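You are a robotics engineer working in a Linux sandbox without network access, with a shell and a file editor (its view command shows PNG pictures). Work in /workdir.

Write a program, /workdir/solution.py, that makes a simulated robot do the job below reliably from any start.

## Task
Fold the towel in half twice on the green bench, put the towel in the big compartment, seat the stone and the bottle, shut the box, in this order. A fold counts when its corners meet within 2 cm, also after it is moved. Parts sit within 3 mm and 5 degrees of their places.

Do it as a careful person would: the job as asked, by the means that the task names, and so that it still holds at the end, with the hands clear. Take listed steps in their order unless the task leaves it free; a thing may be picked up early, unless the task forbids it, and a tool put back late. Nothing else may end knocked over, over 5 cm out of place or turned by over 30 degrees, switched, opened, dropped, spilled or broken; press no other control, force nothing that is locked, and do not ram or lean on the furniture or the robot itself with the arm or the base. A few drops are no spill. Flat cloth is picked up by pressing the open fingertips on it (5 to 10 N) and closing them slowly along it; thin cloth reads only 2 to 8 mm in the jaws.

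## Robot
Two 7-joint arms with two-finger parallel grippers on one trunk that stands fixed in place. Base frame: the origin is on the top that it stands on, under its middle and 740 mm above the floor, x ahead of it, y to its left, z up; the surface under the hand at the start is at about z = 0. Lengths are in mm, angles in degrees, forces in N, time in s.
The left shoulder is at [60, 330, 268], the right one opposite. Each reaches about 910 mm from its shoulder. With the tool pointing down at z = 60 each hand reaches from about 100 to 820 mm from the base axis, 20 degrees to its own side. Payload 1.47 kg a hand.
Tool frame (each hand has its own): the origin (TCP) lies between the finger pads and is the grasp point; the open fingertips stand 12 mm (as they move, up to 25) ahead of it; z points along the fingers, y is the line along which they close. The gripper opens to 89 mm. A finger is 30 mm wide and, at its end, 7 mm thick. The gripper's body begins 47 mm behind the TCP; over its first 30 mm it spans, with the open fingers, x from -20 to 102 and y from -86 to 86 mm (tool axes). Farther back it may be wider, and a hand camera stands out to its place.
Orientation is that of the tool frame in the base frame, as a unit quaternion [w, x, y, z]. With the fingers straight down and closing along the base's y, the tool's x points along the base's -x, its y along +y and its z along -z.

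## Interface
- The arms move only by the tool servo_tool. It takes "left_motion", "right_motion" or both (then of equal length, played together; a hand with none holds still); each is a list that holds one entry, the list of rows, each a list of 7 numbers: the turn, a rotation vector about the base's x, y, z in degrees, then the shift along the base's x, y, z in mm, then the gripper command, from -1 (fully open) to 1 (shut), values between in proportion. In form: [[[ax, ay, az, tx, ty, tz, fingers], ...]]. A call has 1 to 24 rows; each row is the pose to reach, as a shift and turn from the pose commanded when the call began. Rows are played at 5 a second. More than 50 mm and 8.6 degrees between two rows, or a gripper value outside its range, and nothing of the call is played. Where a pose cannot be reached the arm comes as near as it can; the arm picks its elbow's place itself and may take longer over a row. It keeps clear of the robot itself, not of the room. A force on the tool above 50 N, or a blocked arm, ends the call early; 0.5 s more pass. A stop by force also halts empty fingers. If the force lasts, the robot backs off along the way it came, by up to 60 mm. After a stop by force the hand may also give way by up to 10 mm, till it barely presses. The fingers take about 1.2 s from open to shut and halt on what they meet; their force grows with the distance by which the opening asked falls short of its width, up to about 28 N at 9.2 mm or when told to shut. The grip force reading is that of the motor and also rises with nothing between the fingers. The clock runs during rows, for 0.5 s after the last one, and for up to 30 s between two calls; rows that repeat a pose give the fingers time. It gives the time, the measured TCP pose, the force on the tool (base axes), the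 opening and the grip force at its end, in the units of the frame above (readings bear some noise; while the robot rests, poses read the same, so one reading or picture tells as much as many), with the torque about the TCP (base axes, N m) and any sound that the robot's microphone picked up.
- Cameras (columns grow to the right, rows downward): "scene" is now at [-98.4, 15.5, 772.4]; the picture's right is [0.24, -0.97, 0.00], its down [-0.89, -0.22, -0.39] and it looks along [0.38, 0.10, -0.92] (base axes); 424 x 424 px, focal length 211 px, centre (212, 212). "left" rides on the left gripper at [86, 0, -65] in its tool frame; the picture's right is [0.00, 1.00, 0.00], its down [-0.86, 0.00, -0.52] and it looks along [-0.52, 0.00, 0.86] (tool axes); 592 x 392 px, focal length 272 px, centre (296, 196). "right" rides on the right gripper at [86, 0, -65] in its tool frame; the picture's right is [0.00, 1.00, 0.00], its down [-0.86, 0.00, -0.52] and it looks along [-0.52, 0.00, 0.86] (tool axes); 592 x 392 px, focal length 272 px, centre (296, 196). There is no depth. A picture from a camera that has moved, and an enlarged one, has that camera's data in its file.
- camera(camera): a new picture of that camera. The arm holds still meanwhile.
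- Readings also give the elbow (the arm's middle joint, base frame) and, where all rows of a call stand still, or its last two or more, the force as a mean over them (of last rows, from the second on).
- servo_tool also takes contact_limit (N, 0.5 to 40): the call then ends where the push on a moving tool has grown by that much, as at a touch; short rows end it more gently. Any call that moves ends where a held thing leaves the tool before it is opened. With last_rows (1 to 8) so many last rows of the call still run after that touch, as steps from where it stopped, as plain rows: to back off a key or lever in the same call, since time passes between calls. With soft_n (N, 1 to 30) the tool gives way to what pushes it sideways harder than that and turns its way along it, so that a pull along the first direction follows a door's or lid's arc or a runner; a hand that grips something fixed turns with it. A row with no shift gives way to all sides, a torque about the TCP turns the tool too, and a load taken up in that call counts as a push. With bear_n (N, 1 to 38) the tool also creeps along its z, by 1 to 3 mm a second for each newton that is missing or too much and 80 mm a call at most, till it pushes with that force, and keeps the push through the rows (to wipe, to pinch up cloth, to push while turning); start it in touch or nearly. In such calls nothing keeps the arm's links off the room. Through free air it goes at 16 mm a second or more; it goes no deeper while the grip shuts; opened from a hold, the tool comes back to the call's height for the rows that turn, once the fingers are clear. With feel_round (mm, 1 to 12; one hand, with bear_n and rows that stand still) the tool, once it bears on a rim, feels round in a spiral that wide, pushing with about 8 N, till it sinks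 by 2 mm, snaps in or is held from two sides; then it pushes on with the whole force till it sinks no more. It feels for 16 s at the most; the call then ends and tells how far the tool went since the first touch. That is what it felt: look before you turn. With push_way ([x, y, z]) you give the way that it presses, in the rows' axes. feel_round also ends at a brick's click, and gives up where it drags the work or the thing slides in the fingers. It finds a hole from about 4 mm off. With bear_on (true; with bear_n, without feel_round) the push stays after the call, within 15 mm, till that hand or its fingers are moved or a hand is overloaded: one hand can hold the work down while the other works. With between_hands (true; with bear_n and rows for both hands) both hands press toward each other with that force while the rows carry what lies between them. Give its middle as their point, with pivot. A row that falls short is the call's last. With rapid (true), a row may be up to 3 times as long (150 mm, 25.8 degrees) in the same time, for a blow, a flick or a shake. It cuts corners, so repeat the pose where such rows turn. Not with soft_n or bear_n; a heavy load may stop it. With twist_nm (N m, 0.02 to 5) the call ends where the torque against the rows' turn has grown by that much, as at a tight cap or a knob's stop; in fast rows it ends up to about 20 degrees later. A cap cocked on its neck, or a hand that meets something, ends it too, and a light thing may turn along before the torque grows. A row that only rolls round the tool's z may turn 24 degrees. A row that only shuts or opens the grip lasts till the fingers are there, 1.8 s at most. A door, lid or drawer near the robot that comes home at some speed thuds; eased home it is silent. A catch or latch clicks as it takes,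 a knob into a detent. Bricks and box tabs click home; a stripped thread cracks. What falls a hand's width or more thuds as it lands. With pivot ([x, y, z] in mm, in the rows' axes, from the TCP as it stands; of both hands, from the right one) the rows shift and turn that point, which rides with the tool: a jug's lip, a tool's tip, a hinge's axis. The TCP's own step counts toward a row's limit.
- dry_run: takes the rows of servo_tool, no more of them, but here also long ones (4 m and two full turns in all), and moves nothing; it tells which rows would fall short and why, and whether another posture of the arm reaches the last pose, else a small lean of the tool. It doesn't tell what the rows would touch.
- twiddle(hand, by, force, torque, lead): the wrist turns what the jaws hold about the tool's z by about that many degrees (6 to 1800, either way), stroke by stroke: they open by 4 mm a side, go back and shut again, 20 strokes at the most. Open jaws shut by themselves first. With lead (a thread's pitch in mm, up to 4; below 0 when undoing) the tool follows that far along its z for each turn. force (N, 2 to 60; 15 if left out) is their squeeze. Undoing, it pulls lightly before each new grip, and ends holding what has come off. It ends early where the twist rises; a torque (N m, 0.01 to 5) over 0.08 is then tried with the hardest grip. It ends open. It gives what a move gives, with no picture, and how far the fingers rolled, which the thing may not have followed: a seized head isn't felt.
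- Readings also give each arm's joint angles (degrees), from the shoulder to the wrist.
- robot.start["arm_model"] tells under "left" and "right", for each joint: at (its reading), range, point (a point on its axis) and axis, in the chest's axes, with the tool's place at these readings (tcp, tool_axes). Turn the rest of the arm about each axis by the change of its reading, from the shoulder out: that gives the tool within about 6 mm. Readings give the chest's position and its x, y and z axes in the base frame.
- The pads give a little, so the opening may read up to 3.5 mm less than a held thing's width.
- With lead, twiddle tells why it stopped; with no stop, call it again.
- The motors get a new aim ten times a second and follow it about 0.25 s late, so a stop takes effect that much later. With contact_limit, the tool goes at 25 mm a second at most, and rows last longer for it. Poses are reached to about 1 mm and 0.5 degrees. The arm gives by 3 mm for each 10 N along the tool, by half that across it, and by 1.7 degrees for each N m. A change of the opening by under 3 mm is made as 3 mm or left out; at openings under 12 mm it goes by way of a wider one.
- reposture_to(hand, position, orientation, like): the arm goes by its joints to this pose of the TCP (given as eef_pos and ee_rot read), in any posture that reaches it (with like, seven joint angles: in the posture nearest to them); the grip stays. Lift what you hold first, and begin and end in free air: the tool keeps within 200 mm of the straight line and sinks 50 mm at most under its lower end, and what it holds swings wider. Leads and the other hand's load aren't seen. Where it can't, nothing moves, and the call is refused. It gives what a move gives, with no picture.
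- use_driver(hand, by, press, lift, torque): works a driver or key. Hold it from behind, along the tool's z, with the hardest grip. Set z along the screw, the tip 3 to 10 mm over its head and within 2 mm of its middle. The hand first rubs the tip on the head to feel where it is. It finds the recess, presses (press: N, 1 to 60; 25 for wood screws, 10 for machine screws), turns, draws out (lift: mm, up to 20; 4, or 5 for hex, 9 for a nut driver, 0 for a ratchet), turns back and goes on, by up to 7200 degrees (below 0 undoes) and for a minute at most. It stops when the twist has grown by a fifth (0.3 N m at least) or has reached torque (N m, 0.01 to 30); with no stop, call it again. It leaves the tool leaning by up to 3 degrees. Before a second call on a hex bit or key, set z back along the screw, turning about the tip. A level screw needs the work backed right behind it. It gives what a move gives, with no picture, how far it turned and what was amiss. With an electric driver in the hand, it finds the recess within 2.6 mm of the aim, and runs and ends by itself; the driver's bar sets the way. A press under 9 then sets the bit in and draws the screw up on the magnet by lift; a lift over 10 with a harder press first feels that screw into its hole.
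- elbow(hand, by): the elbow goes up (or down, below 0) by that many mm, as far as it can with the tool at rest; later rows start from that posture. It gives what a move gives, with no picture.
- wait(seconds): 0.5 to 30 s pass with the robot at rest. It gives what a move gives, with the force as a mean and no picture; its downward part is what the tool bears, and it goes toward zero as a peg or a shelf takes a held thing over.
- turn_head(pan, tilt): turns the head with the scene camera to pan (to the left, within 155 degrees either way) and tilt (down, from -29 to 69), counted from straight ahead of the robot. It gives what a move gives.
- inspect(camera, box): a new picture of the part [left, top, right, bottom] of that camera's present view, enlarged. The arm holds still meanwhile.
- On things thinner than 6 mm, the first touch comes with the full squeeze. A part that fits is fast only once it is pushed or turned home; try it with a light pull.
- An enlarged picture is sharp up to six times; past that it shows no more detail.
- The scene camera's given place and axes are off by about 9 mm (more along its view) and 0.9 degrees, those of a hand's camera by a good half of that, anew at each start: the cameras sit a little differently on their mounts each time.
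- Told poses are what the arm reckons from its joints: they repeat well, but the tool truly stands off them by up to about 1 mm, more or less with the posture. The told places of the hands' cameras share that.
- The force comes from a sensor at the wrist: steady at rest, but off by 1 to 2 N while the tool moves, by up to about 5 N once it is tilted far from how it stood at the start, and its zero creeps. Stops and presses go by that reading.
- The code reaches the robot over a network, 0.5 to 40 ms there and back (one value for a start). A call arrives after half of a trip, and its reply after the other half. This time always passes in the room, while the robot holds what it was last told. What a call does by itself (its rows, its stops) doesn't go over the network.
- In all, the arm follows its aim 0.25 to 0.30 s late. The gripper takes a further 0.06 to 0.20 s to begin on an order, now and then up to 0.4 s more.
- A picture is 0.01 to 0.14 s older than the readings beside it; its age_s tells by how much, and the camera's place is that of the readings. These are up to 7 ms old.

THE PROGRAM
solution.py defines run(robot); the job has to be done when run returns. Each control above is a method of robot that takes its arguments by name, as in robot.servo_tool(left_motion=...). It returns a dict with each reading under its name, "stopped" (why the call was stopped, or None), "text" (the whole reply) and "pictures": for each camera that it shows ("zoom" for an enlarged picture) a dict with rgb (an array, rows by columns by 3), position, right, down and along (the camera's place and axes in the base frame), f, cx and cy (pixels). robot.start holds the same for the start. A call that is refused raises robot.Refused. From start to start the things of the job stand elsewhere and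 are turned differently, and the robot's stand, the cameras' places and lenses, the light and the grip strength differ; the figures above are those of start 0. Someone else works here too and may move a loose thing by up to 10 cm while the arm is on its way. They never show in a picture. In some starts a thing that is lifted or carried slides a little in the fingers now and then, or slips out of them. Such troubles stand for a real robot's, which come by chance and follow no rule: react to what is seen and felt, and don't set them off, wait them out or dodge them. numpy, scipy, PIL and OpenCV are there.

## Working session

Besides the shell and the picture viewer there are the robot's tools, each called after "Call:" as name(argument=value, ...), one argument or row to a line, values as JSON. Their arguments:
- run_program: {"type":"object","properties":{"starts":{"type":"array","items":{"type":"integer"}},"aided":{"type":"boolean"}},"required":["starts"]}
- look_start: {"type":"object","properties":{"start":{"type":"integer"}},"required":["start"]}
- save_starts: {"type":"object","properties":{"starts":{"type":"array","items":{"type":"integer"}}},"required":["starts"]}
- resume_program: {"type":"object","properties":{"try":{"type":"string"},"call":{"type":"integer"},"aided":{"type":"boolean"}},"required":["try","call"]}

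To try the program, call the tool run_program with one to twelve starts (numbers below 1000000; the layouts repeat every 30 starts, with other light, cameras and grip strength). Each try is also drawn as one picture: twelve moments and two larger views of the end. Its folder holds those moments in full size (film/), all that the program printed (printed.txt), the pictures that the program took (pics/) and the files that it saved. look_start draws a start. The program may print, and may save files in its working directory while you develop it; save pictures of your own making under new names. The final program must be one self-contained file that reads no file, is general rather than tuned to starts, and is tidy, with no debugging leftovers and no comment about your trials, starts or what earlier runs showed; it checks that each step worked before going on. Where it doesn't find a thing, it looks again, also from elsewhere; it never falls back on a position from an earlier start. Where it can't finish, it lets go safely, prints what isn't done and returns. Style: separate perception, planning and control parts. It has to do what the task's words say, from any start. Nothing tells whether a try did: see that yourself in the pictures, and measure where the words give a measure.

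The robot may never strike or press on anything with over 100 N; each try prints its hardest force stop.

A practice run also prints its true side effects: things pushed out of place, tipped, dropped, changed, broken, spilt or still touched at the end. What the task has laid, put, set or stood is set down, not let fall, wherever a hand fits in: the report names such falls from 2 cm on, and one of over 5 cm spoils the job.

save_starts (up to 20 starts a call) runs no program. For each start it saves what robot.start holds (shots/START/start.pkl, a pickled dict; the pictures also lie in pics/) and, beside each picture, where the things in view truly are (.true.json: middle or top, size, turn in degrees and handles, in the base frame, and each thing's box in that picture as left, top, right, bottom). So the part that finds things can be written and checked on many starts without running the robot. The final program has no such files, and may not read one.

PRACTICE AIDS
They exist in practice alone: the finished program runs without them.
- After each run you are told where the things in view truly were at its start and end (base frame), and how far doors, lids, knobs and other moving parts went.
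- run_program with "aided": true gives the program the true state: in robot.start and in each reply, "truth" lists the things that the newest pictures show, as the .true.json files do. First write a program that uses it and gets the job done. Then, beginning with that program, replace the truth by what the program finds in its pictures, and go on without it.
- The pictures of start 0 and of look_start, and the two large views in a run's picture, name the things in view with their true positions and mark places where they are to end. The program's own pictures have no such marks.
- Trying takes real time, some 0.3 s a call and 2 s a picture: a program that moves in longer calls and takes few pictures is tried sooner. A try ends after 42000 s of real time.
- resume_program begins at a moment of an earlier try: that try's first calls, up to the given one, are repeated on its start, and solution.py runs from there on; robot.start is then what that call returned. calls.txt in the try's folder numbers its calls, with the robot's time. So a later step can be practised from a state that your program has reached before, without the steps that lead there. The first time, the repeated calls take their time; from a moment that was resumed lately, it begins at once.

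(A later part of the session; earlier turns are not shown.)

View /workdir/dev/m.png

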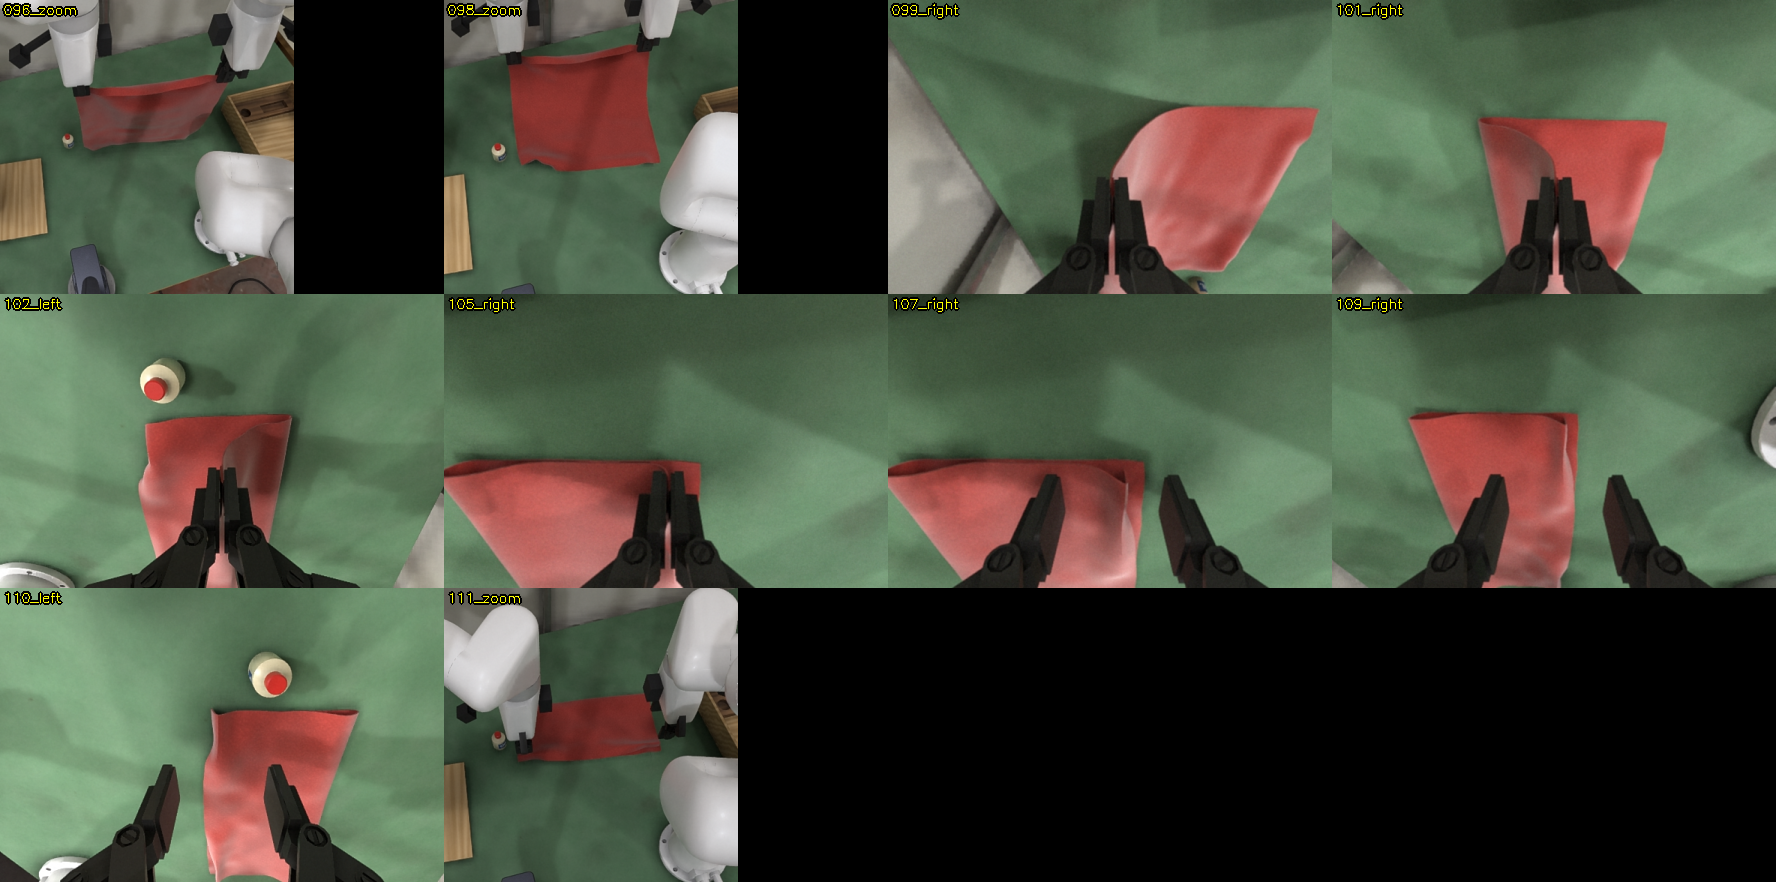

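```bash
cd /workdir; tail -3 runs/018_start19/calls.txt; cat > solution.py <<'EOF'
import sys; sys.path.insert(0,'/workdir/dev')
from xl2 import *
def run(robot):
    x=X(robot,19); x.opening={'left':12,'right':12}
    u=unit((x.aim['left'].point-x.aim['right'].point)[:2]); d=-left_of(u); o=mid(x)[:2]
    x.aim['left'].point[2]=x.aim['right'].point[2]
    S=lambda s,h:at_height(o+d*s,h+25.)
    via(x,[S(-14,40)],10,settle=2); via(x,[S(-14,6)],20); x.look('right'); x.towel(); x.say('down')
    W=np.r_[12,12,12,np.linspace(12,50,5)[1:],50,50]
    both(x,[at_height(d*(w-12)/2,0.) for w in W],openings={h:W for h in HANDS},bear_n=4); x.say('wiped'); x.look('right'); x.look('left'); x.towel()
    x.move({h:x.aim[h].shifted(UP*70) for h in HANDS},step=15); x.look('right'); x.look('left'); K=x.towel(); print(spread3(K,[(1,0),(2,3)]))
    x.wait(10); x.look('right'); K=x.towel()
EOF
```

```text
86 131.2 s camera
87 131.2 s camera
88 131.3 s inspect
```

Call:
resume_program(
  try="018_start19",
  call=88,
  aided=true,
)

```text
start 19: the program ran to its end; ended at 149 s after 11 calls; force stops 0; side effects: none; picture: runs/020_start19/film.png
truly, at the start (base frame, mm): towel middle [291.0, -171.0, 14.0], its own corners [[273.0, -173.0, 1.0], [237.0, -217.0, 13.0], [243.0, -240.0, 10.0], [372.0, -79.0, 1.0]], 30% lying open; green bench top [314.0, -164.0, 0.0], turned -87.0 degrees; cleaning kit box middle [255.0, -574.0, 31.0], turned -89.0 degrees; oilstone middle [37.0, 219.0, 13.0], turned 171.0 degrees; dropper bottle middle [377.0, -21.0, 23.0], turned -50.0 degrees; kit box lid middle [258.0, 199.0, 20.0], turned 176.0 degrees
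truly, at the end (base frame, mm): towel middle [482.0, -216.0, 3.0], its own corners [[537.0, -377.0, 1.0], [547.0, -368.0, 14.0], [561.0, -66.0, 15.0], [564.0, -78.0, 8.0]], 51% lying open; green bench top [314.0, -164.0, 0.0], turned -87.0 degrees; cleaning kit box middle [255.0, -574.0, 31.0], turned -89.0 degrees; oilstone middle [37.0, 219.0, 13.0], turned 171.0 degrees; dropper bottle middle [377.0, -21.0, 23.0], turned -50.0 degrees; kit box lid middle [258.0, 199.0, 20.0], turned 176.0 degrees
   towel  [[530.0, -377.0, 1.0], [526.0, -366.0, 21.0], [548.0, -64.0, 14.0], [562.0, -78.0, 4.0]] open 0.5 top 21.0 {}
[down] t134.0 real 4 l:[529.8 -78.2  30.2] F[-0.4 -0.2  4.6] w11.9 g0.0 r:[ 492.8 -349.2   31.2] F[ 0.1 -0.2  0.6] w11.5 g0.0 []
[wiped] t136.3 real 16 l:[548.  -80.5  25.7] F[-0.2 -0.9  2.6] w49.7 g0.6 r:[ 511.5 -352.5   25. ] F[-1.   0.3  2.5] w50.0 g0.0 []
   towel  [[538.0, -378.0, 1.0], [552.0, -368.0, 1.0], [561.0, -66.0, 15.0], [565.0, -78.0, 8.0]] open 0.51 top 16.0 {}
   towel  [[537.0, -377.0, 1.0], [547.0, -368.0, 14.0], [561.0, -66.0, 15.0], [564.0, -78.0, 8.0]] open 0.51 top 16.0 {}
[array([10.,  9., 13.]), array([-3., 12.,  7.])]
   towel  [[537.0, -377.0, 1.0], [547.0, -368.0, 14.0], [561.0, -66.0, 15.0], [564.0, -78.0, 8.0]] open 0.51 top 16.0 {}
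```

```bash
cd /workdir; dev/last.sh 6 3
```

```text
runs/020_start19
```

View /workdir/dev/m.png

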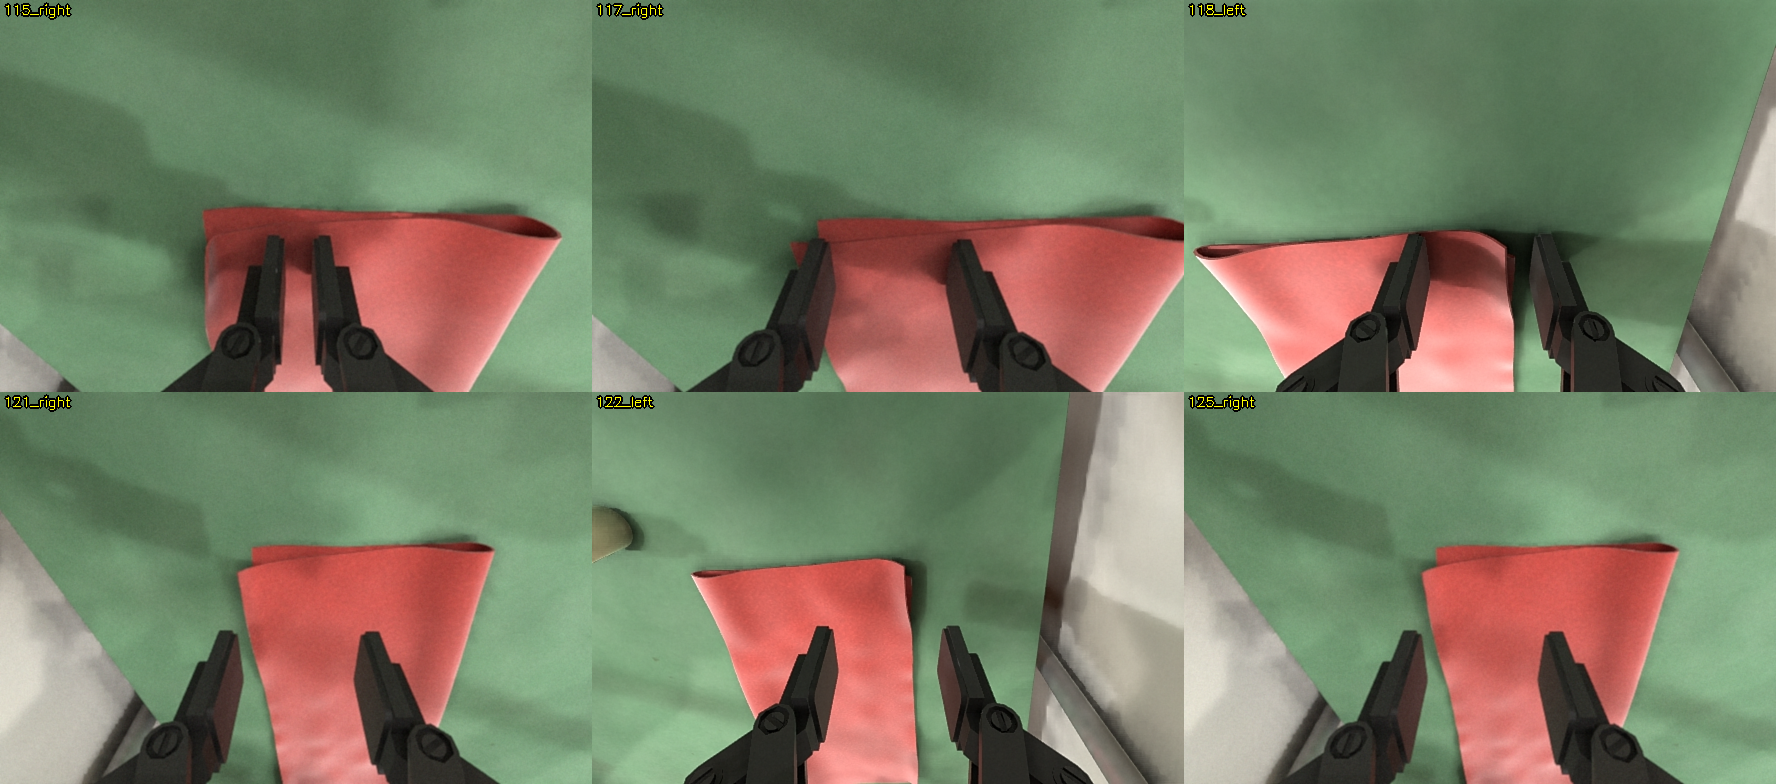

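```bash
cd /workdir; tail -5 runs/020_start19/calls.txt; cat > solution.py <<'EOF'
import sys; sys.path.insert(0,'/workdir/dev')
from xl2 import *
def run(robot):
    x=X(robot,19); x.room.things.pop('dropper bottle'); x.room.walls=[(p-n*10,n) for p,n in x.room.walls]
    v=x.look('left'); K=x.towel()
    # left takes the far corner with its camera inward is not possible; so drag the towel nearer first
    d=unit((K[0]-K[3])[:2]); u=left_of(d)
    x.opening={'left':0,'right':0}
    x.aim['left'].point[2]=x.aim['right'].point[2]
    x.move({'left':x.aim['left'].shifted(at_height(-75*u+50*d,-40.)),'right':x.aim['right'].shifted(at_height(-75*u-50*d,-40.))},step=25,settle=2)
    x.move({h:x.aim[h].at(31.) for h in HANDS},step=15)
    both(x,[at_height(-u*s,0.) for s in (0,0,0,10,25,40,55,70,85,100)],bear_n=2.5); x.say('dragged')
    x.move({h:x.aim[h].at(150.) for h in HANDS}); v=x.look('left'); x.look('right'); K=x.towel(); print(spread3(K,[(1,0),(2,3)]))
EOF
```

```text
95 138.0 s servo_tool
96 138.0 s camera
97 138.0 s camera
98 148.5 s wait
99 148.6 s camera
```

Call:
resume_program(
  try="020_start19",
  call=97,
  aided=true,
)

```text
start 19: the program ran to its end; ended at 144 s after 7 calls; force stops 0; side effects: none; picture: runs/021_start19/film.png
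truly, at the start (base frame, mm): towel middle [291.0, -171.0, 14.0], its own corners [[273.0, -173.0, 1.0], [237.0, -217.0, 13.0], [243.0, -240.0, 10.0], [372.0, -79.0, 1.0]], 30% lying open; green bench top [314.0, -164.0, 0.0], turned -87.0 degrees; cleaning kit box middle [255.0, -574.0, 31.0], turned -89.0 degrees; oilstone middle [37.0, 219.0, 13.0], turned 171.0 degrees; dropper bottle middle [377.0, -21.0, 23.0], turned -50.0 degrees; kit box lid middle [258.0, 199.0, 20.0], turned 176.0 degrees
truly, at the end (base frame, mm): towel middle [398.0, -209.0, 3.0], its own corners [[454.0, -370.0, 1.0], [456.0, -363.0, 14.0], [479.0, -62.0, 15.0], [483.0, -73.0, 9.0]], 51% lying open; green bench top [314.0, -164.0, 0.0], turned -87.0 degrees; big compartment top [224.0, -575.0, 6.0], turned -89.0 degrees; cleaning kit box middle [255.0, -574.0, 31.0], turned -89.0 degrees; oilstone middle [37.0, 219.0, 13.0], turned 171.0 degrees; dropper bottle middle [377.0, -21.0, 23.0], turned -50.0 degrees; kit box lid middle [258.0, 199.0, 20.0], turned 176.0 degrees
   towel  [[537.0, -377.0, 1.0], [547.0, -368.0, 14.0], [561.0, -66.0, 15.0], [564.0, -78.0, 8.0]] open 0.51 top 16.0 {}
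[dragged] t143.3 real 17 l:[ 369.  -114.6   26.8] F[ 0.9 -0.5  2.5] w0.0 g18.1 r:[ 341.5 -287.2   26.1] F[ 1.3 -0.3  2.8] w0.0 g22.7 []
   towel  [[454.0, -370.0, 1.0], [456.0, -363.0, 14.0], [479.0, -62.0, 15.0], [483.0, -73.0, 9.0]] open 0.51 top 16.0 {}
[array([ 2.,  7., 13.]), array([-4., 11.,  6.])]
```

```bash
cd /workdir; dev/last.sh 2 2; tail -2 $(ls -d runs/*_start* | tail -1)/calls.txt
```

```text
runs/021_start19
103 144.5 s camera
104 144.5 s camera
```

View /workdir/dev/m.png

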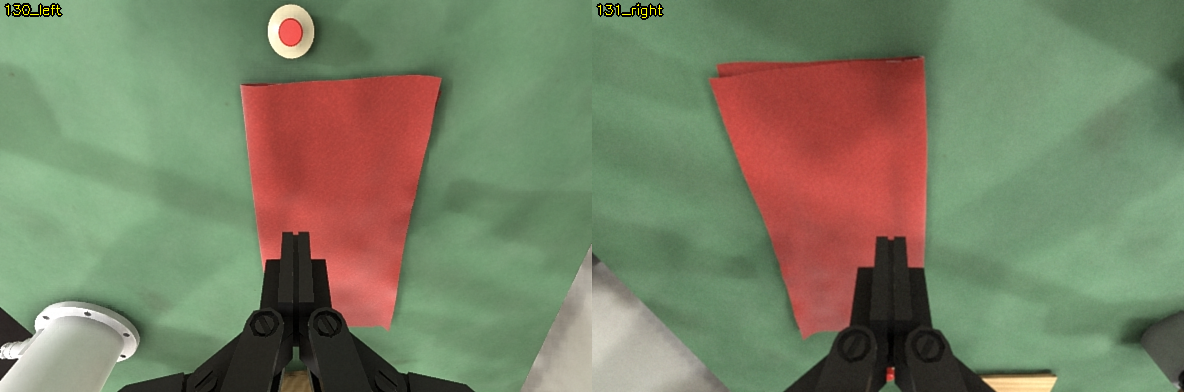

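View /workdir/dev/maps.png

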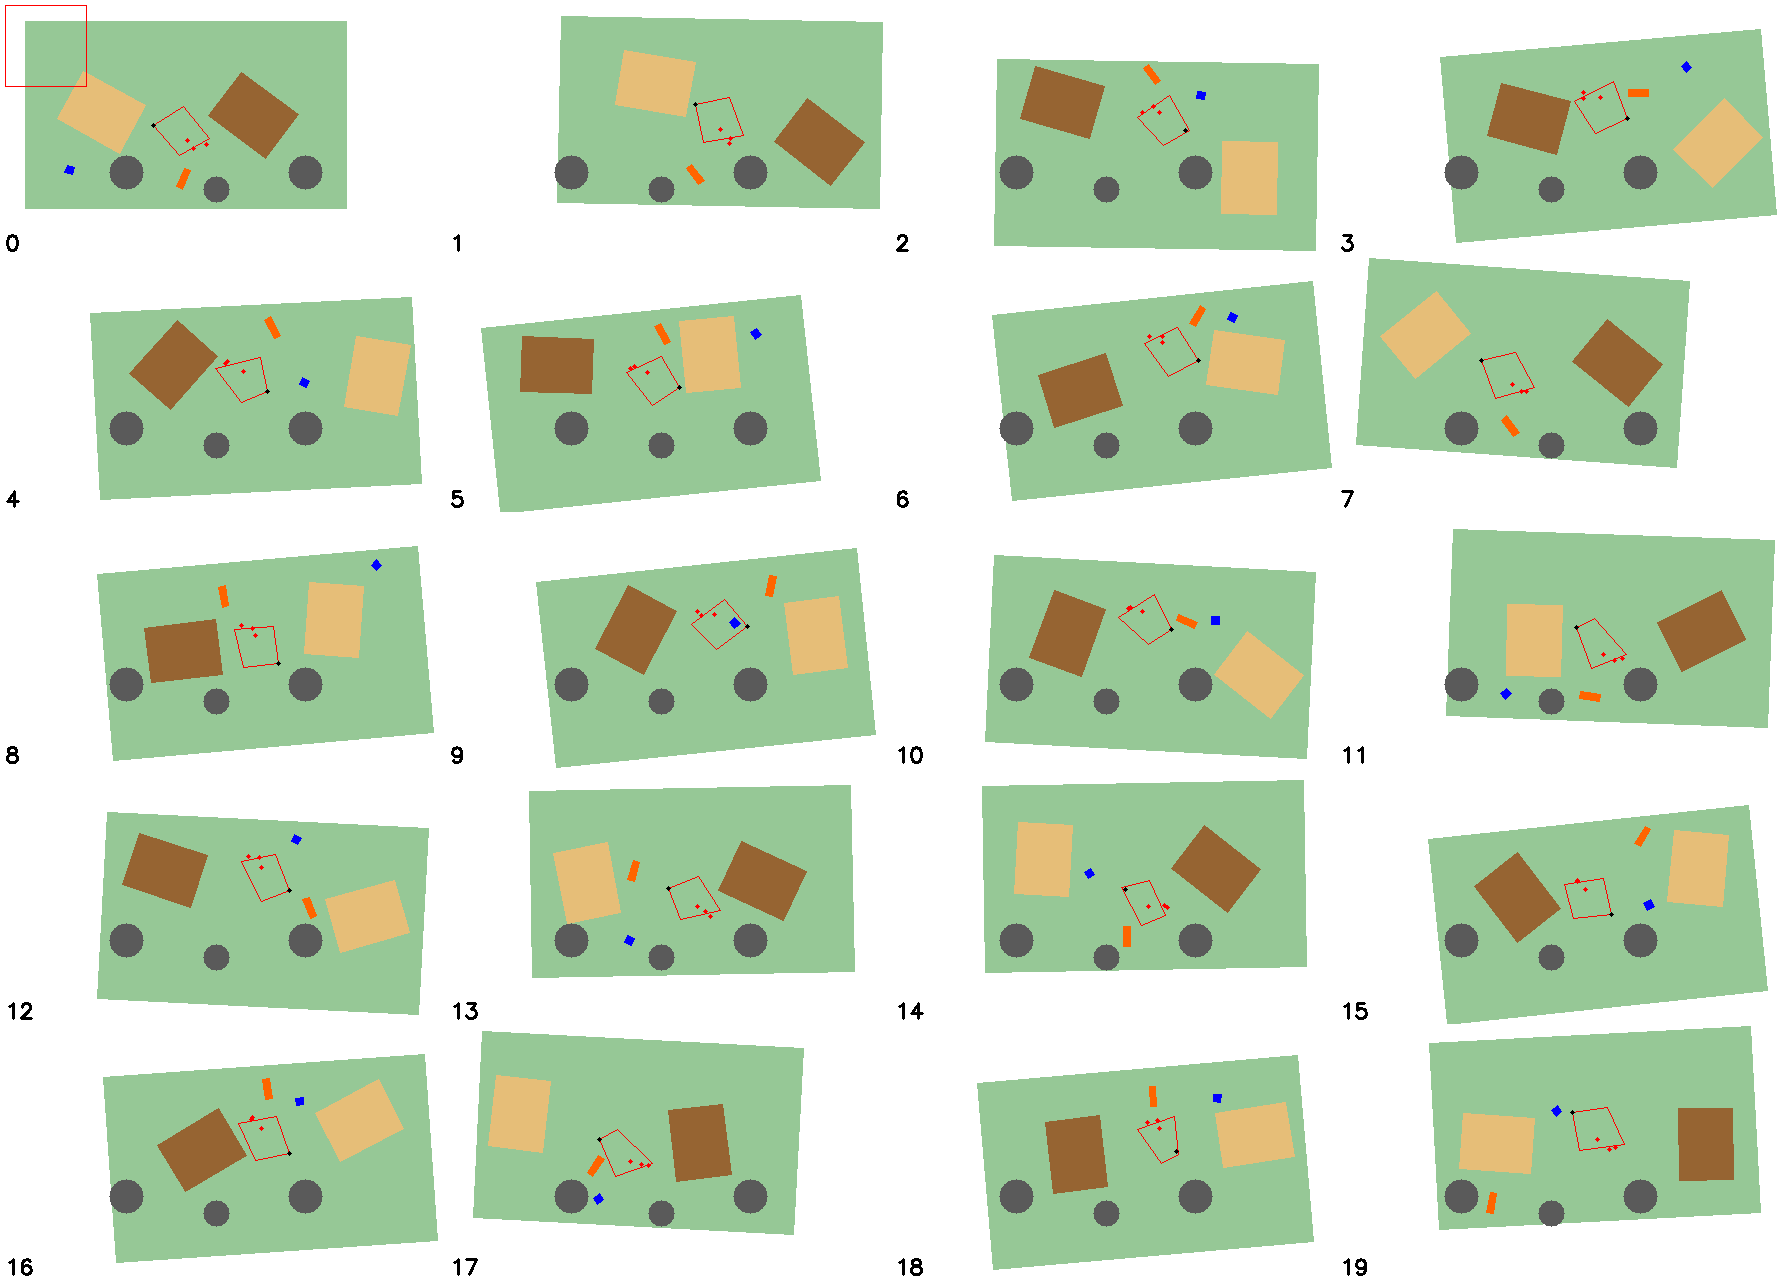

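```bash
cd /workdir; cat > solution.py <<'EOF'
import sys; sys.path.insert(0,'/workdir/dev')
from xl2 import *
def run(robot):
    x=X(robot,19); x.room.things.pop('dropper bottle')
    v=x.look('left'); K=x.towel()
    p=outline(v,[400,-200],z=4.); F,_,_,_=edges_at(p,np.array([333,-43.])); print('fold corner',F)
    A=np.array([481,-64.]); d=unit((K[1]-K[2])[:2]); u=left_of(d); F=A-u*150
    G={'right':x.pinch_pose(F+15*u+14*d,yaw_cam(-u),-6,46),'left':x.pinch_pose(A-15*u+14*d,yaw_cam(u),-6,46)}
    x.move({'left':x.aim['left'].shifted([120,90,0])})
    pinch2(x,G,w=46,n=4); x.look('right'); x.look('left'); K=x.towel()
    o=mid(x)[:2]-u*45+d*0
    x.aim['left'].point[2]=x.aim['right'].point[2]
    S=lambda s,h:at_height(o+d*s,h+25.)
    via(x,[S(60,120),S(60,240),S(20,285),S(0,285)],35,settle=2); x.scene([400,-150],330); x.look('left'); x.towel(); x.say('hang')
    via(x,[S(25,265),S(205,115)],20); x.look('left'); x.look('right'); K=x.towel()
    via(x,[S(165,108),S(100,80)],22); x.look('right'); x.look('left'); K=x.towel()
    t=(K[0]+K[1])[:2]/2; s=(t-o)@d+10; o=o+u*((t-(K[2]+K[3])[:2]/2)@u)
    via(x,[S(s+20,45),S(s,12)],18); x.look('left'); x.towel(); x.say('over')
    x.play({h:[x.aim[h].shifted(UP*z) for z in (0.3,0.6,1,1.3,1.6)] for h in HANDS},{h:56 for h in HANDS}); x.look('left'); x.towel(); x.say('open')
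    x.move({h:x.aim[h].shifted(UP*70) for h in HANDS},step=15); x.look('right'); x.look('left'); K=x.towel(); print(K-K.mean(0))
EOF
```

```text
(no output)
```

Call:
resume_program(
  try="021_start19",
  call=104,
  aided=true,
)

```text
start 19: the program ran to its end; ended at 181 s after 26 calls; force stops 0; side effects: none; picture: runs/022_start19/film.png
truly, at the start (base frame, mm): towel middle [291.0, -171.0, 14.0], its own corners [[273.0, -173.0, 1.0], [237.0, -217.0, 13.0], [243.0, -240.0, 10.0], [372.0, -79.0, 1.0]], 30% lying open; green bench top [314.0, -164.0, 0.0], turned -87.0 degrees; cleaning kit box middle [255.0, -574.0, 31.0], turned -89.0 degrees; oilstone middle [37.0, 219.0, 13.0], turned 171.0 degrees; dropper bottle middle [377.0, -21.0, 23.0], turned -50.0 degrees; kit box lid middle [258.0, 199.0, 20.0], turned 176.0 degrees
truly, at the end (base frame, mm): towel middle [349.0, -142.0, 7.0], its own corners [[410.0, -74.0, 1.0], [422.0, -85.0, 1.0], [420.0, -87.0, 27.0], [424.0, -89.0, 12.0]], 25% lying open; green bench top [314.0, -164.0, 0.0], turned -87.0 degrees; big compartment top [224.0, -575.0, 6.0], turned -89.0 degrees; cleaning kit box middle [255.0, -574.0, 31.0], turned -89.0 degrees; oilstone middle [37.0, 219.0, 13.0], turned 171.0 degrees; dropper bottle middle [377.0, -21.0, 23.0], turned -50.0 degrees; kit box lid middle [258.0, 199.0, 20.0], turned 176.0 degrees
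   towel  [[454.0, -370.0, 1.0], [456.0, -363.0, 14.0], [479.0, -62.0, 15.0], [483.0, -73.0, 9.0]] open 0.51 top 16.0 {}
fold corner [336.2 -54.6]
[pinch2] t164.2 real 69 l:[468.  -79.7  27.9] F[ 0.4 -1.1  8. ] w3.6 g11.4 r:[345.3 -66.8  27.1] F[-0.8 -1.7  7.1] w8.3 g25.1 []
[up] t165.1 real 76 l:[467.3 -78.5  28.1] F[ 0.5 -1.1  4.4] w3.2 g10.6 r:[343.5 -67.9  28.3] F[ 0.4 -0.4  0. ] w8.3 g25.5 []
   towel  [[449.0, -356.0, 1.0], [451.0, -349.0, 14.0], [467.0, -79.0, 22.0], [478.0, -79.0, 10.0]] open 0.46 top 22.0 {}
   towel  [[415.0, -61.0, 1.0], [408.0, -97.0, 5.0], [422.0, -73.0, 298.0], [433.0, -74.0, 285.0]] open 0.08 top 298.0 {}
[hang] t168.1 real 94 l:[421.6 -73.1 304.3] F[-0.2 -0.1 -0.1] w2.9 g9.7 r:[298.  -63.8 306.9] F[ 0.  -0.3 -0.3] w8.3 g24.9 []
   towel  [[411.0, -74.0, 1.0], [425.0, -83.0, 1.0], [406.0, -278.0, 128.0], [418.0, -278.0, 116.0]] open 0.34 top 128.0 {}
   towel  [[411.0, -76.0, 1.0], [425.0, -83.0, 1.0], [413.0, -175.0, 93.0], [425.0, -175.0, 80.0]] open 0.28 top 93.0 {}
   towel  [[411.0, -76.0, 1.0], [419.0, -80.0, 1.0], [413.0, -90.0, 26.0], [425.0, -90.0, 11.0]] open 0.24 top 28.0 {}
[over] t176.2 real 139 l:[412.9 -89.3  32.3] F[ 0.6 -0.4  1.9] w2.9 g9.4 r:[288.9 -78.6  34.2] F[-0.1 -0.2  0.7] w8.3 g25.0 []
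   towel  [[410.0, -74.0, 1.0], [422.0, -85.0, 1.0], [424.0, -87.0, 23.0], [425.0, -90.0, 10.0]] open 0.26 top 25.0 {}
[open] t179.4 real 155 l:[412.3 -88.7  32.7] F[0.2 0.  0. ] w55.4 g0.0 r:[288.7 -78.8  35.1] F[ 0.1  0.1 -0.2] w56.2 g0.0 []
   towel  [[410.0, -74.0, 1.0], [422.0, -85.0, 1.0], [420.0, -87.0, 27.0], [424.0, -89.0, 12.0]] open 0.25 top 27.0 {}
[[-9.   9.8 -9.2]
 [ 3.  -1.2 -9.2]
 [ 1.  -3.2 16.8]
 [ 5.  -5.2  1.8]]
```

```bash
cd /workdir; dev/last.sh 13 4 444x294; tail -2 $(ls -d runs/*_start* | tail -1)/calls.txt
```

```text
runs/022_start19
129 181.0 s camera
130 181.0 s camera
```

View /workdir/dev/m.png

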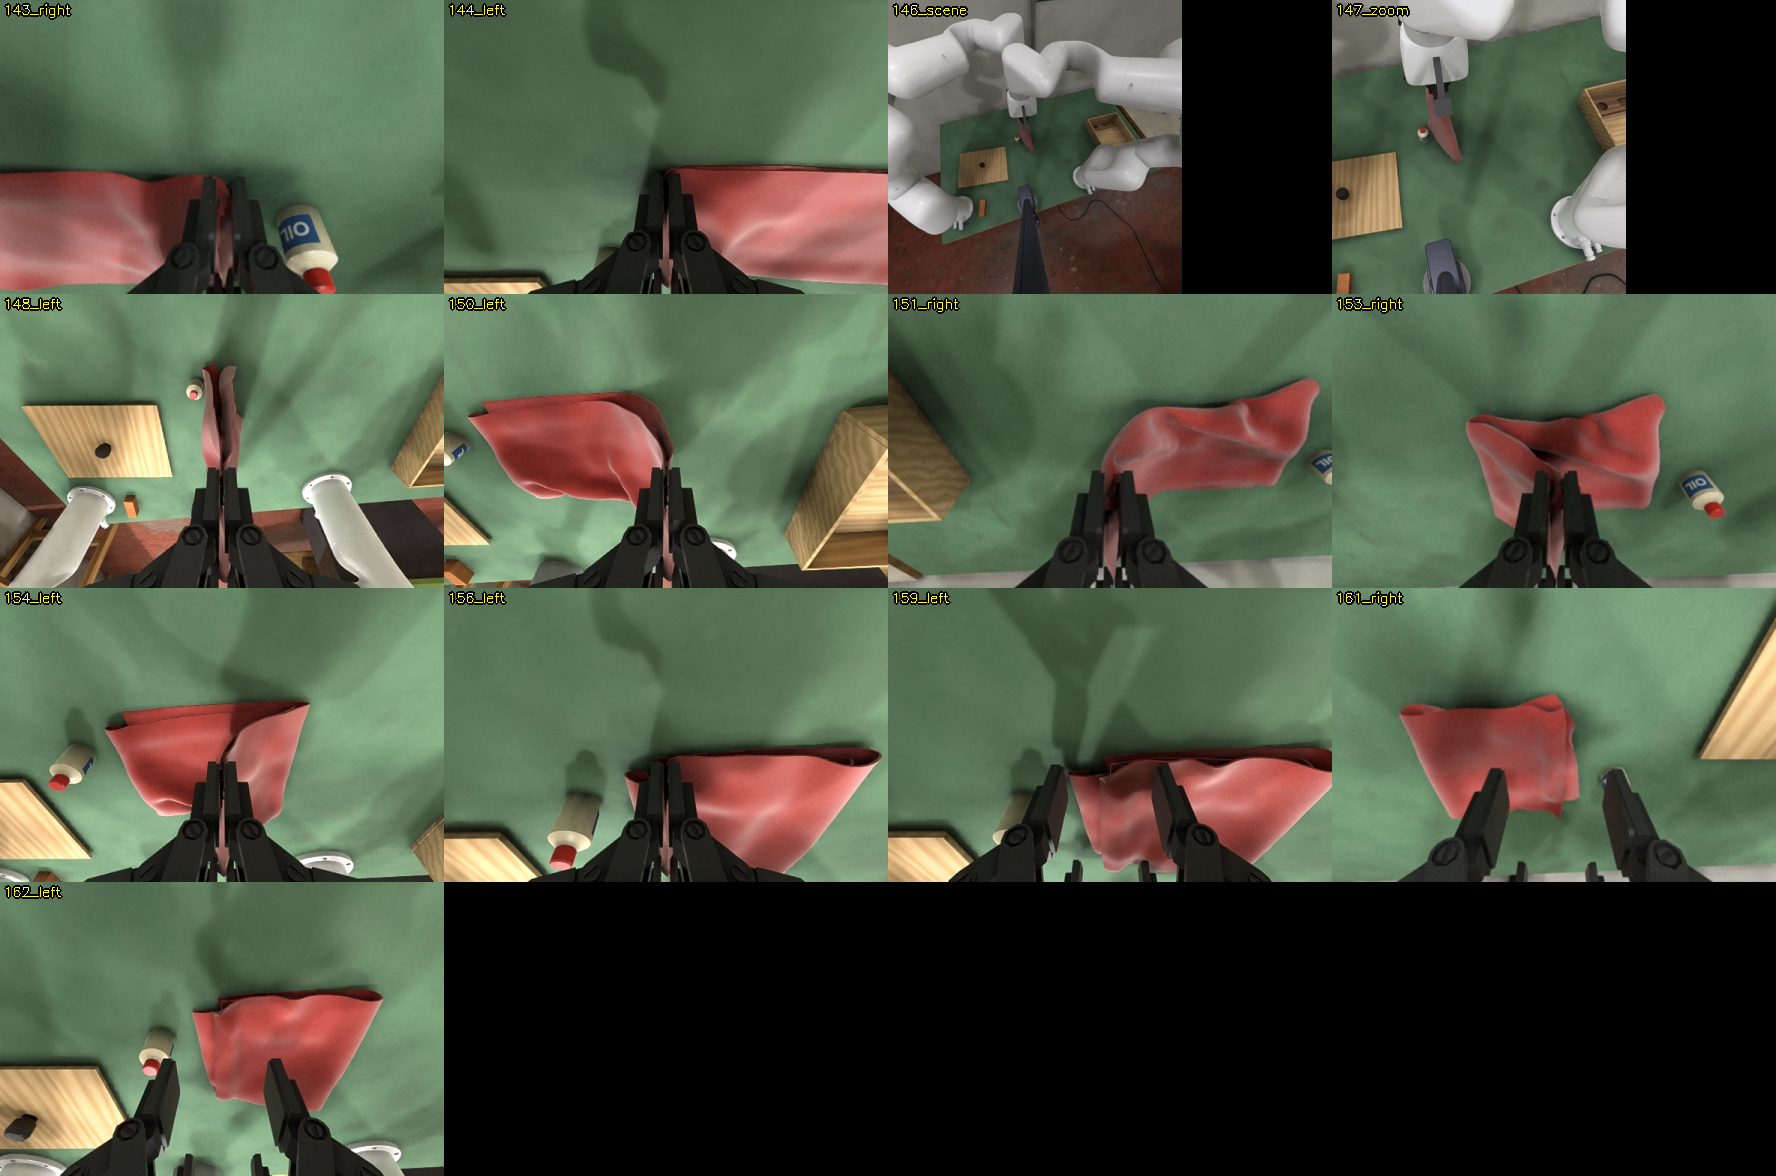

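```bash
cd /workdir; cat > solution.py <<'EOF'
import sys; sys.path.insert(0,'/workdir/dev')
from xl2 import *
def run(robot):
    x=X(robot,19); x.room.things.pop('dropper bottle')
    v=x.look('left'); K=x.towel(); h='right'
    x.standby('left')
    A=np.array([481,-62.]); d=unit((K[1]-K[2])[:2]); u=left_of(d)
    pinch2(x,{h:x.pinch_pose(A-62*u+14*d,yaw_cam(u),0,46)},w=46,n=4); x.look(h); K=x.towel()
    m=x.aim[h].point; L=((K[0]+K[1])[:2]/2-m[:2])@d; print('free',L)
    t=m[:2]+d*(L-(305-L)-4)
    P,s=fold_path(m,t,35,100,16); R=[x.aim[h].shifted(p-m) for p in P]
    x.play({h:R[:10]}); x.scene([400,-220]); x.look(h); x.towel(); x.say('mid')
    x.play({h:R[10:]}); x.scene([400,-220]); x.look(h); x.towel(); x.say('over')
    x.grip({h:56}); x.look(h); K=x.towel(); x.say('open'); print(K-K.mean(0))
    x.move({h:x.aim[h].shifted(at_height(d*52,0.)).at(28.)},step=9); x.say('wipe'); x.look(h)
    x.move({h:x.aim[h].shifted(UP*70)},step=25); x.look(h); K=x.towel(); print(K-K.mean(0)); x.scene([400,-280],150)
EOF
```

```text
(no output)
```

Call:
resume_program(
  try="021_start19",
  call=104,
  aided=true,
)

```text
start 19: the program ran to its end; ended at 172 s after 22 calls; force stops 0; side effects: none; picture: runs/023_start19/film.png
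truly, at the start (base frame, mm): towel middle [291.0, -171.0, 14.0], its own corners [[273.0, -173.0, 1.0], [237.0, -217.0, 13.0], [243.0, -240.0, 10.0], [372.0, -79.0, 1.0]], 30% lying open; green bench top [314.0, -164.0, 0.0], turned -87.0 degrees; cleaning kit box middle [255.0, -574.0, 31.0], turned -89.0 degrees; oilstone middle [37.0, 219.0, 13.0], turned 171.0 degrees; dropper bottle middle [377.0, -21.0, 23.0], turned -50.0 degrees; kit box lid middle [258.0, 199.0, 20.0], turned 176.0 degrees
truly, at the end (base frame, mm): towel middle [402.0, -264.0, 6.0], its own corners [[455.0, -367.0, 1.0], [461.0, -360.0, 9.0], [450.0, -367.0, 5.0], [471.0, -157.0, 9.0]], 32% lying open; green bench top [314.0, -164.0, 0.0], turned -87.0 degrees; big compartment top [224.0, -575.0, 6.0], turned -89.0 degrees; cleaning kit box middle [255.0, -574.0, 31.0], turned -89.0 degrees; oilstone middle [37.0, 219.0, 13.0], turned 171.0 degrees; dropper bottle middle [377.0, -21.0, 23.0], turned -50.0 degrees; kit box lid middle [258.0, 199.0, 20.0], turned 176.0 degrees
   towel  [[454.0, -370.0, 1.0], [456.0, -363.0, 14.0], [479.0, -62.0, 15.0], [483.0, -73.0, 9.0]] open 0.51 top 16.0 {}
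[pinch2] t161.7 real 48 l:[244.3 592.1 260.1] F[ 0.3 -0.2  0. ] w0.0 g18.0 r:[419.8 -70.   26. ] F[-0.8  0.3  7.5] w3.6 g6.6 []
[up] t162.7 real 54 l:[244.3 592.1 260. ] F[ 0.  -0.1 -0.1] w0.0 g17.8 r:[418.4 -71.6  26.5] F[0.2 0.1 0.9] w2.9 g5.1 []
   towel  [[457.0, -352.0, 1.0], [458.0, -345.0, 14.0], [449.0, -54.0, 35.0], [471.0, -59.0, 14.0]] open 0.49 top 35.0 {}
free 274.8181344498491
   towel  [[457.0, -352.0, 1.0], [458.0, -345.0, 14.0], [443.0, -206.0, 124.0], [484.0, -104.0, 1.0]] open 0.37 top 124.0 {}
[mid] t165.3 real 69 l:[244.4 592.1 260. ] F[ 0.  -0.2 -0.1] w0.0 g17.9 r:[ 405.6 -231.2  122. ] F[-0.1 -0.5  0. ] w2.9 g4.4 []
   towel  [[457.0, -352.0, 1.0], [458.0, -345.0, 14.0], [434.0, -286.0, 36.0], [476.0, -141.0, 5.0]] open 0.32 top 36.0 {}
[over] t167.2 real 79 l:[244.3 592.1 260.1] F[ 0.1 -0.1 -0.2] w0.0 g17.7 r:[ 399.8 -311.5   30.6] F[-0.1 -0.3  0.3] w2.9 g4.8 []
   towel  [[456.0, -352.0, 1.0], [461.0, -345.0, 11.0], [453.0, -350.0, 10.0], [477.0, -141.0, 6.0]] open 0.32 top 31.0 {}
[open] t169.1 real 88 l:[244.4 592.1 260. ] F[ 0.  -0.3 -0.1] w0.0 g17.5 r:[ 399.7 -311.4   30.7] F[ 0.1 -0.2  0.1] w55.4 g0.0 []
[[ -5.8 -55.   -6. ]
 [ -0.8 -48.    4. ]
 [ -8.8 -53.    3. ]
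 [ 15.2 156.   -1. ]]
[wipe] t170.8 real 95 l:[244.4 592.1 260. ] F[ 0.2 -0.1  0. ] w0.0 g17.3 r:[ 395.7 -363.1   24.5] F[0.1 1.2 2.6] w55.4 g1.3 []
   towel  [[455.0, -367.0, 1.0], [461.0, -360.0, 9.0], [450.0, -367.0, 5.0], [471.0, -157.0, 9.0]] open 0.32 top 27.0 {}
[[ -4.2 -54.2  -5. ]
 [  1.8 -47.2   3. ]
 [ -9.2 -54.2  -1. ]
 [ 11.8 155.8   3. ]]
```

```bash
cd /workdir; dev/last.sh 10 4 444x294; tail -22 $(ls -d runs/*_start* | tail -1)/calls.txt
```

```text
runs/023_start19
105 144.5 s camera
106 147.5 s reposture_to
107 150.4 s reposture_to
108 152.2 s reposture_to
109 153.8 s servo_tool
110 161.7 s servo_tool
111 162.7 s servo_tool
112 162.7 s camera
113 165.3 s servo_tool
114 165.3 s camera
115 165.3 s inspect
116 165.3 s camera
117 167.2 s servo_tool
118 167.2 s inspect
119 167.3 s camera
120 169.1 s servo_tool
121 169.1 s camera
122 170.8 s servo_tool
123 170.8 s camera
124 172.0 s servo_tool
125 172.0 s camera
126 172.1 s inspect
```

View /workdir/dev/m.png

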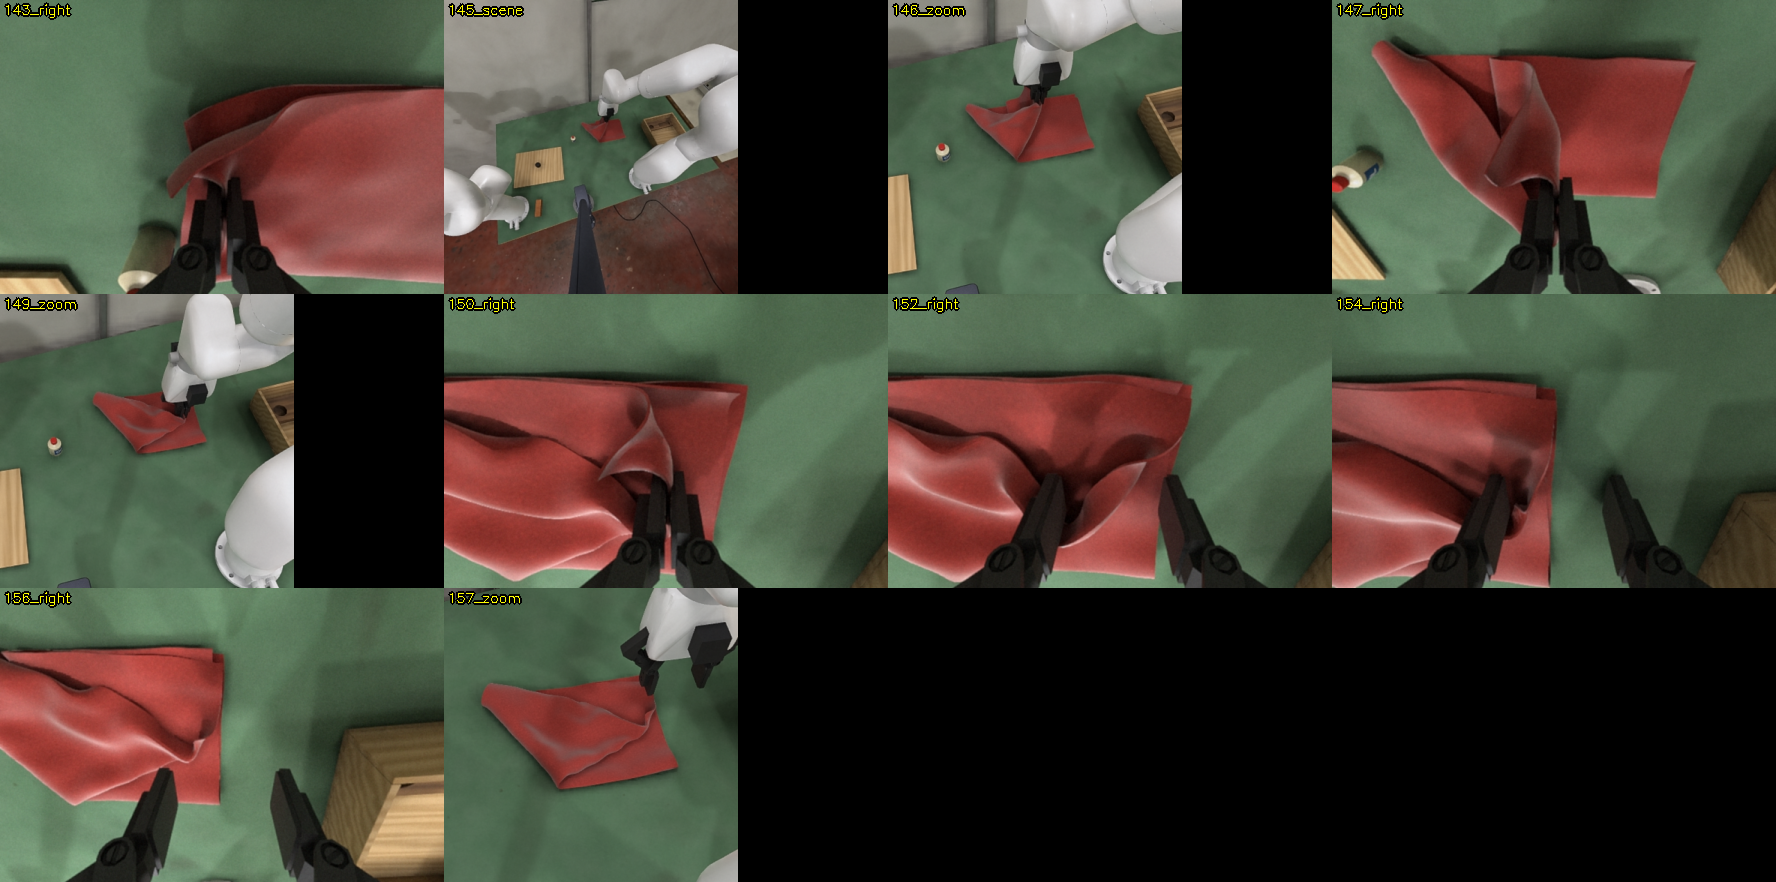

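```bash
cd /workdir; cat > solution.py <<'EOF'
import sys; sys.path.insert(0,'/workdir/dev')
from xl2 import *
def run(robot):
    x=X(robot,19); x.room.things.pop('dropper bottle'); h='right'
    v=x.look('right'); K=x.towel(); d=unit((K[1]-K[2])[:2]); u=left_of(d)
    def test(g,w,roll,force,tag,n=4):
        p=x.pinch_pose(g,yaw_cam(u),0,w,roll); print(tag,'finger heights',p.outward([0,w/2,23]),p.outward([0,-w/2,23]))
        pinch2(x,{h:p},w=w,n=n,force=force); x.shift(h,UP*45,step=15); x.say(tag,[h]); x.look(h); K=x.towel(); x.scene(g,120)
        x.shift(h,-UP*42,step=15); x.grip({h:w+10}); x.shift(h,UP*60); x.look(h); K=x.towel('released'); print(spread3(K,[(1,0),(2,3)])); return K
    K=test(np.array([455,-367.])-62*u-33*d,50,0,9,'both on')
    A=(K[2]+K[3])[:2]/2-d*4
    K=test(A-62*u+14*d,50,3,9,'rolled')
EOF
```

```text
(no output)
```

Call:
resume_program(
  try="023_start19",
  call=106,
  aided=true,
)

```text
start 19: the program ran to its end; ended at 178 s after 24 calls; force stops 0; side effects: none; picture: runs/024_start19/film.png
truly, at the start (base frame, mm): towel middle [291.0, -171.0, 14.0], its own corners [[273.0, -173.0, 1.0], [237.0, -217.0, 13.0], [243.0, -240.0, 10.0], [372.0, -79.0, 1.0]], 30% lying open; green bench top [314.0, -164.0, 0.0], turned -87.0 degrees; cleaning kit box middle [255.0, -574.0, 31.0], turned -89.0 degrees; oilstone middle [37.0, 219.0, 13.0], turned 171.0 degrees; dropper bottle middle [377.0, -21.0, 23.0], turned -50.0 degrees; kit box lid middle [258.0, 199.0, 20.0], turned 176.0 degrees
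truly, at the end (base frame, mm): towel middle [403.0, -205.0, 4.0], its own corners [[462.0, -358.0, 1.0], [458.0, -356.0, 12.0], [474.0, -69.0, 31.0], [468.0, -83.0, 12.0]], 48% lying open; green bench top [314.0, -164.0, 0.0], turned -87.0 degrees; cleaning kit box middle [255.0, -574.0, 31.0], turned -89.0 degrees; oilstone middle [37.0, 219.0, 13.0], turned 171.0 degrees; dropper bottle middle [377.0, -21.0, 23.0], turned -50.0 degrees; kit box lid middle [258.0, 199.0, 20.0], turned 176.0 degrees
   towel  [[454.0, -370.0, 1.0], [456.0, -363.0, 14.0], [479.0, -62.0, 15.0], [483.0, -73.0, 9.0]] open 0.51 top 16.0 {}
both on finger heights [ 393.8 -354.3   -0.5] [ 397.6 -304.4   -0.5]
[pinch2] t160.0 real 51 l:[490.  321.  180.3] F[ 0.1 -0.3 -0.1] w0.0 g17.2 r:[ 397.9 -329.2   26.8] F[-0.7  0.7  8.8] w3.2 g6.0 []
[up] t160.9 real 56 l:[490.1 321.  180.2] F[ 0.  -0.1 -0.1] w0.0 g17.7 r:[ 396.6 -329.1   27.2] F[ 1.1 -0.4  2.8] w2.9 g5.3 []
[both on] t162.1 real 62 r:[ 395.  -329.    71.2] F[-0.2 -0.3 -0.2] w2.9 g3.8 []
   towel  [[463.0, -358.0, 1.0], [455.0, -354.0, 40.0], [478.0, -81.0, 16.0], [483.0, -89.0, 8.0]] open 0.47 top 63.0 {}
   towel released [[463.0, -367.0, 1.0], [455.0, -371.0, 10.0], [478.0, -81.0, 16.0], [483.0, -88.0, 8.0]] open 0.5 top 27.0 {}
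[array([-8., -4.,  9.]), array([-5.,  7.,  8.])]
rolled finger heights [ 416.  -114.7    0.9] [419.8 -64.9  -1.8]
[pinch2] t172.4 real 99 l:[490.6 320.6 180.1] F[-0.2 -0.1  0.1] w0.0 g17.9 r:[419.9 -87.7  25.8] F[-1.6  0.   9.6] w5.0 g17.4 []
[up] t173.4 real 106 l:[490.6 320.6 180. ] F[ 0.1 -0.2  0.1] w0.0 g17.8 r:[418.1 -88.8  26. ] F[ 0.4 -0.2  2.2] w5.0 g17.3 []
[rolled] t174.5 real 113 r:[417.4 -89.6  69.5] F[ 0.1 -0.1 -0.2] w5.0 g17.2 []
   towel  [[462.0, -358.0, 1.0], [457.0, -355.0, 13.0], [455.0, -86.0, 81.0], [461.0, -76.0, 37.0]] open 0.45 top 81.0 {}
   towel released [[462.0, -358.0, 1.0], [458.0, -356.0, 12.0], [474.0, -69.0, 31.0], [468.0, -83.0, 12.0]] open 0.48 top 31.0 {}
[array([-4.,  2., 11.]), array([ 6., 14., 19.])]
```

```bash
cd /workdir; dev/last.sh 7 4 444x294
```

```text
runs/024_start19
```

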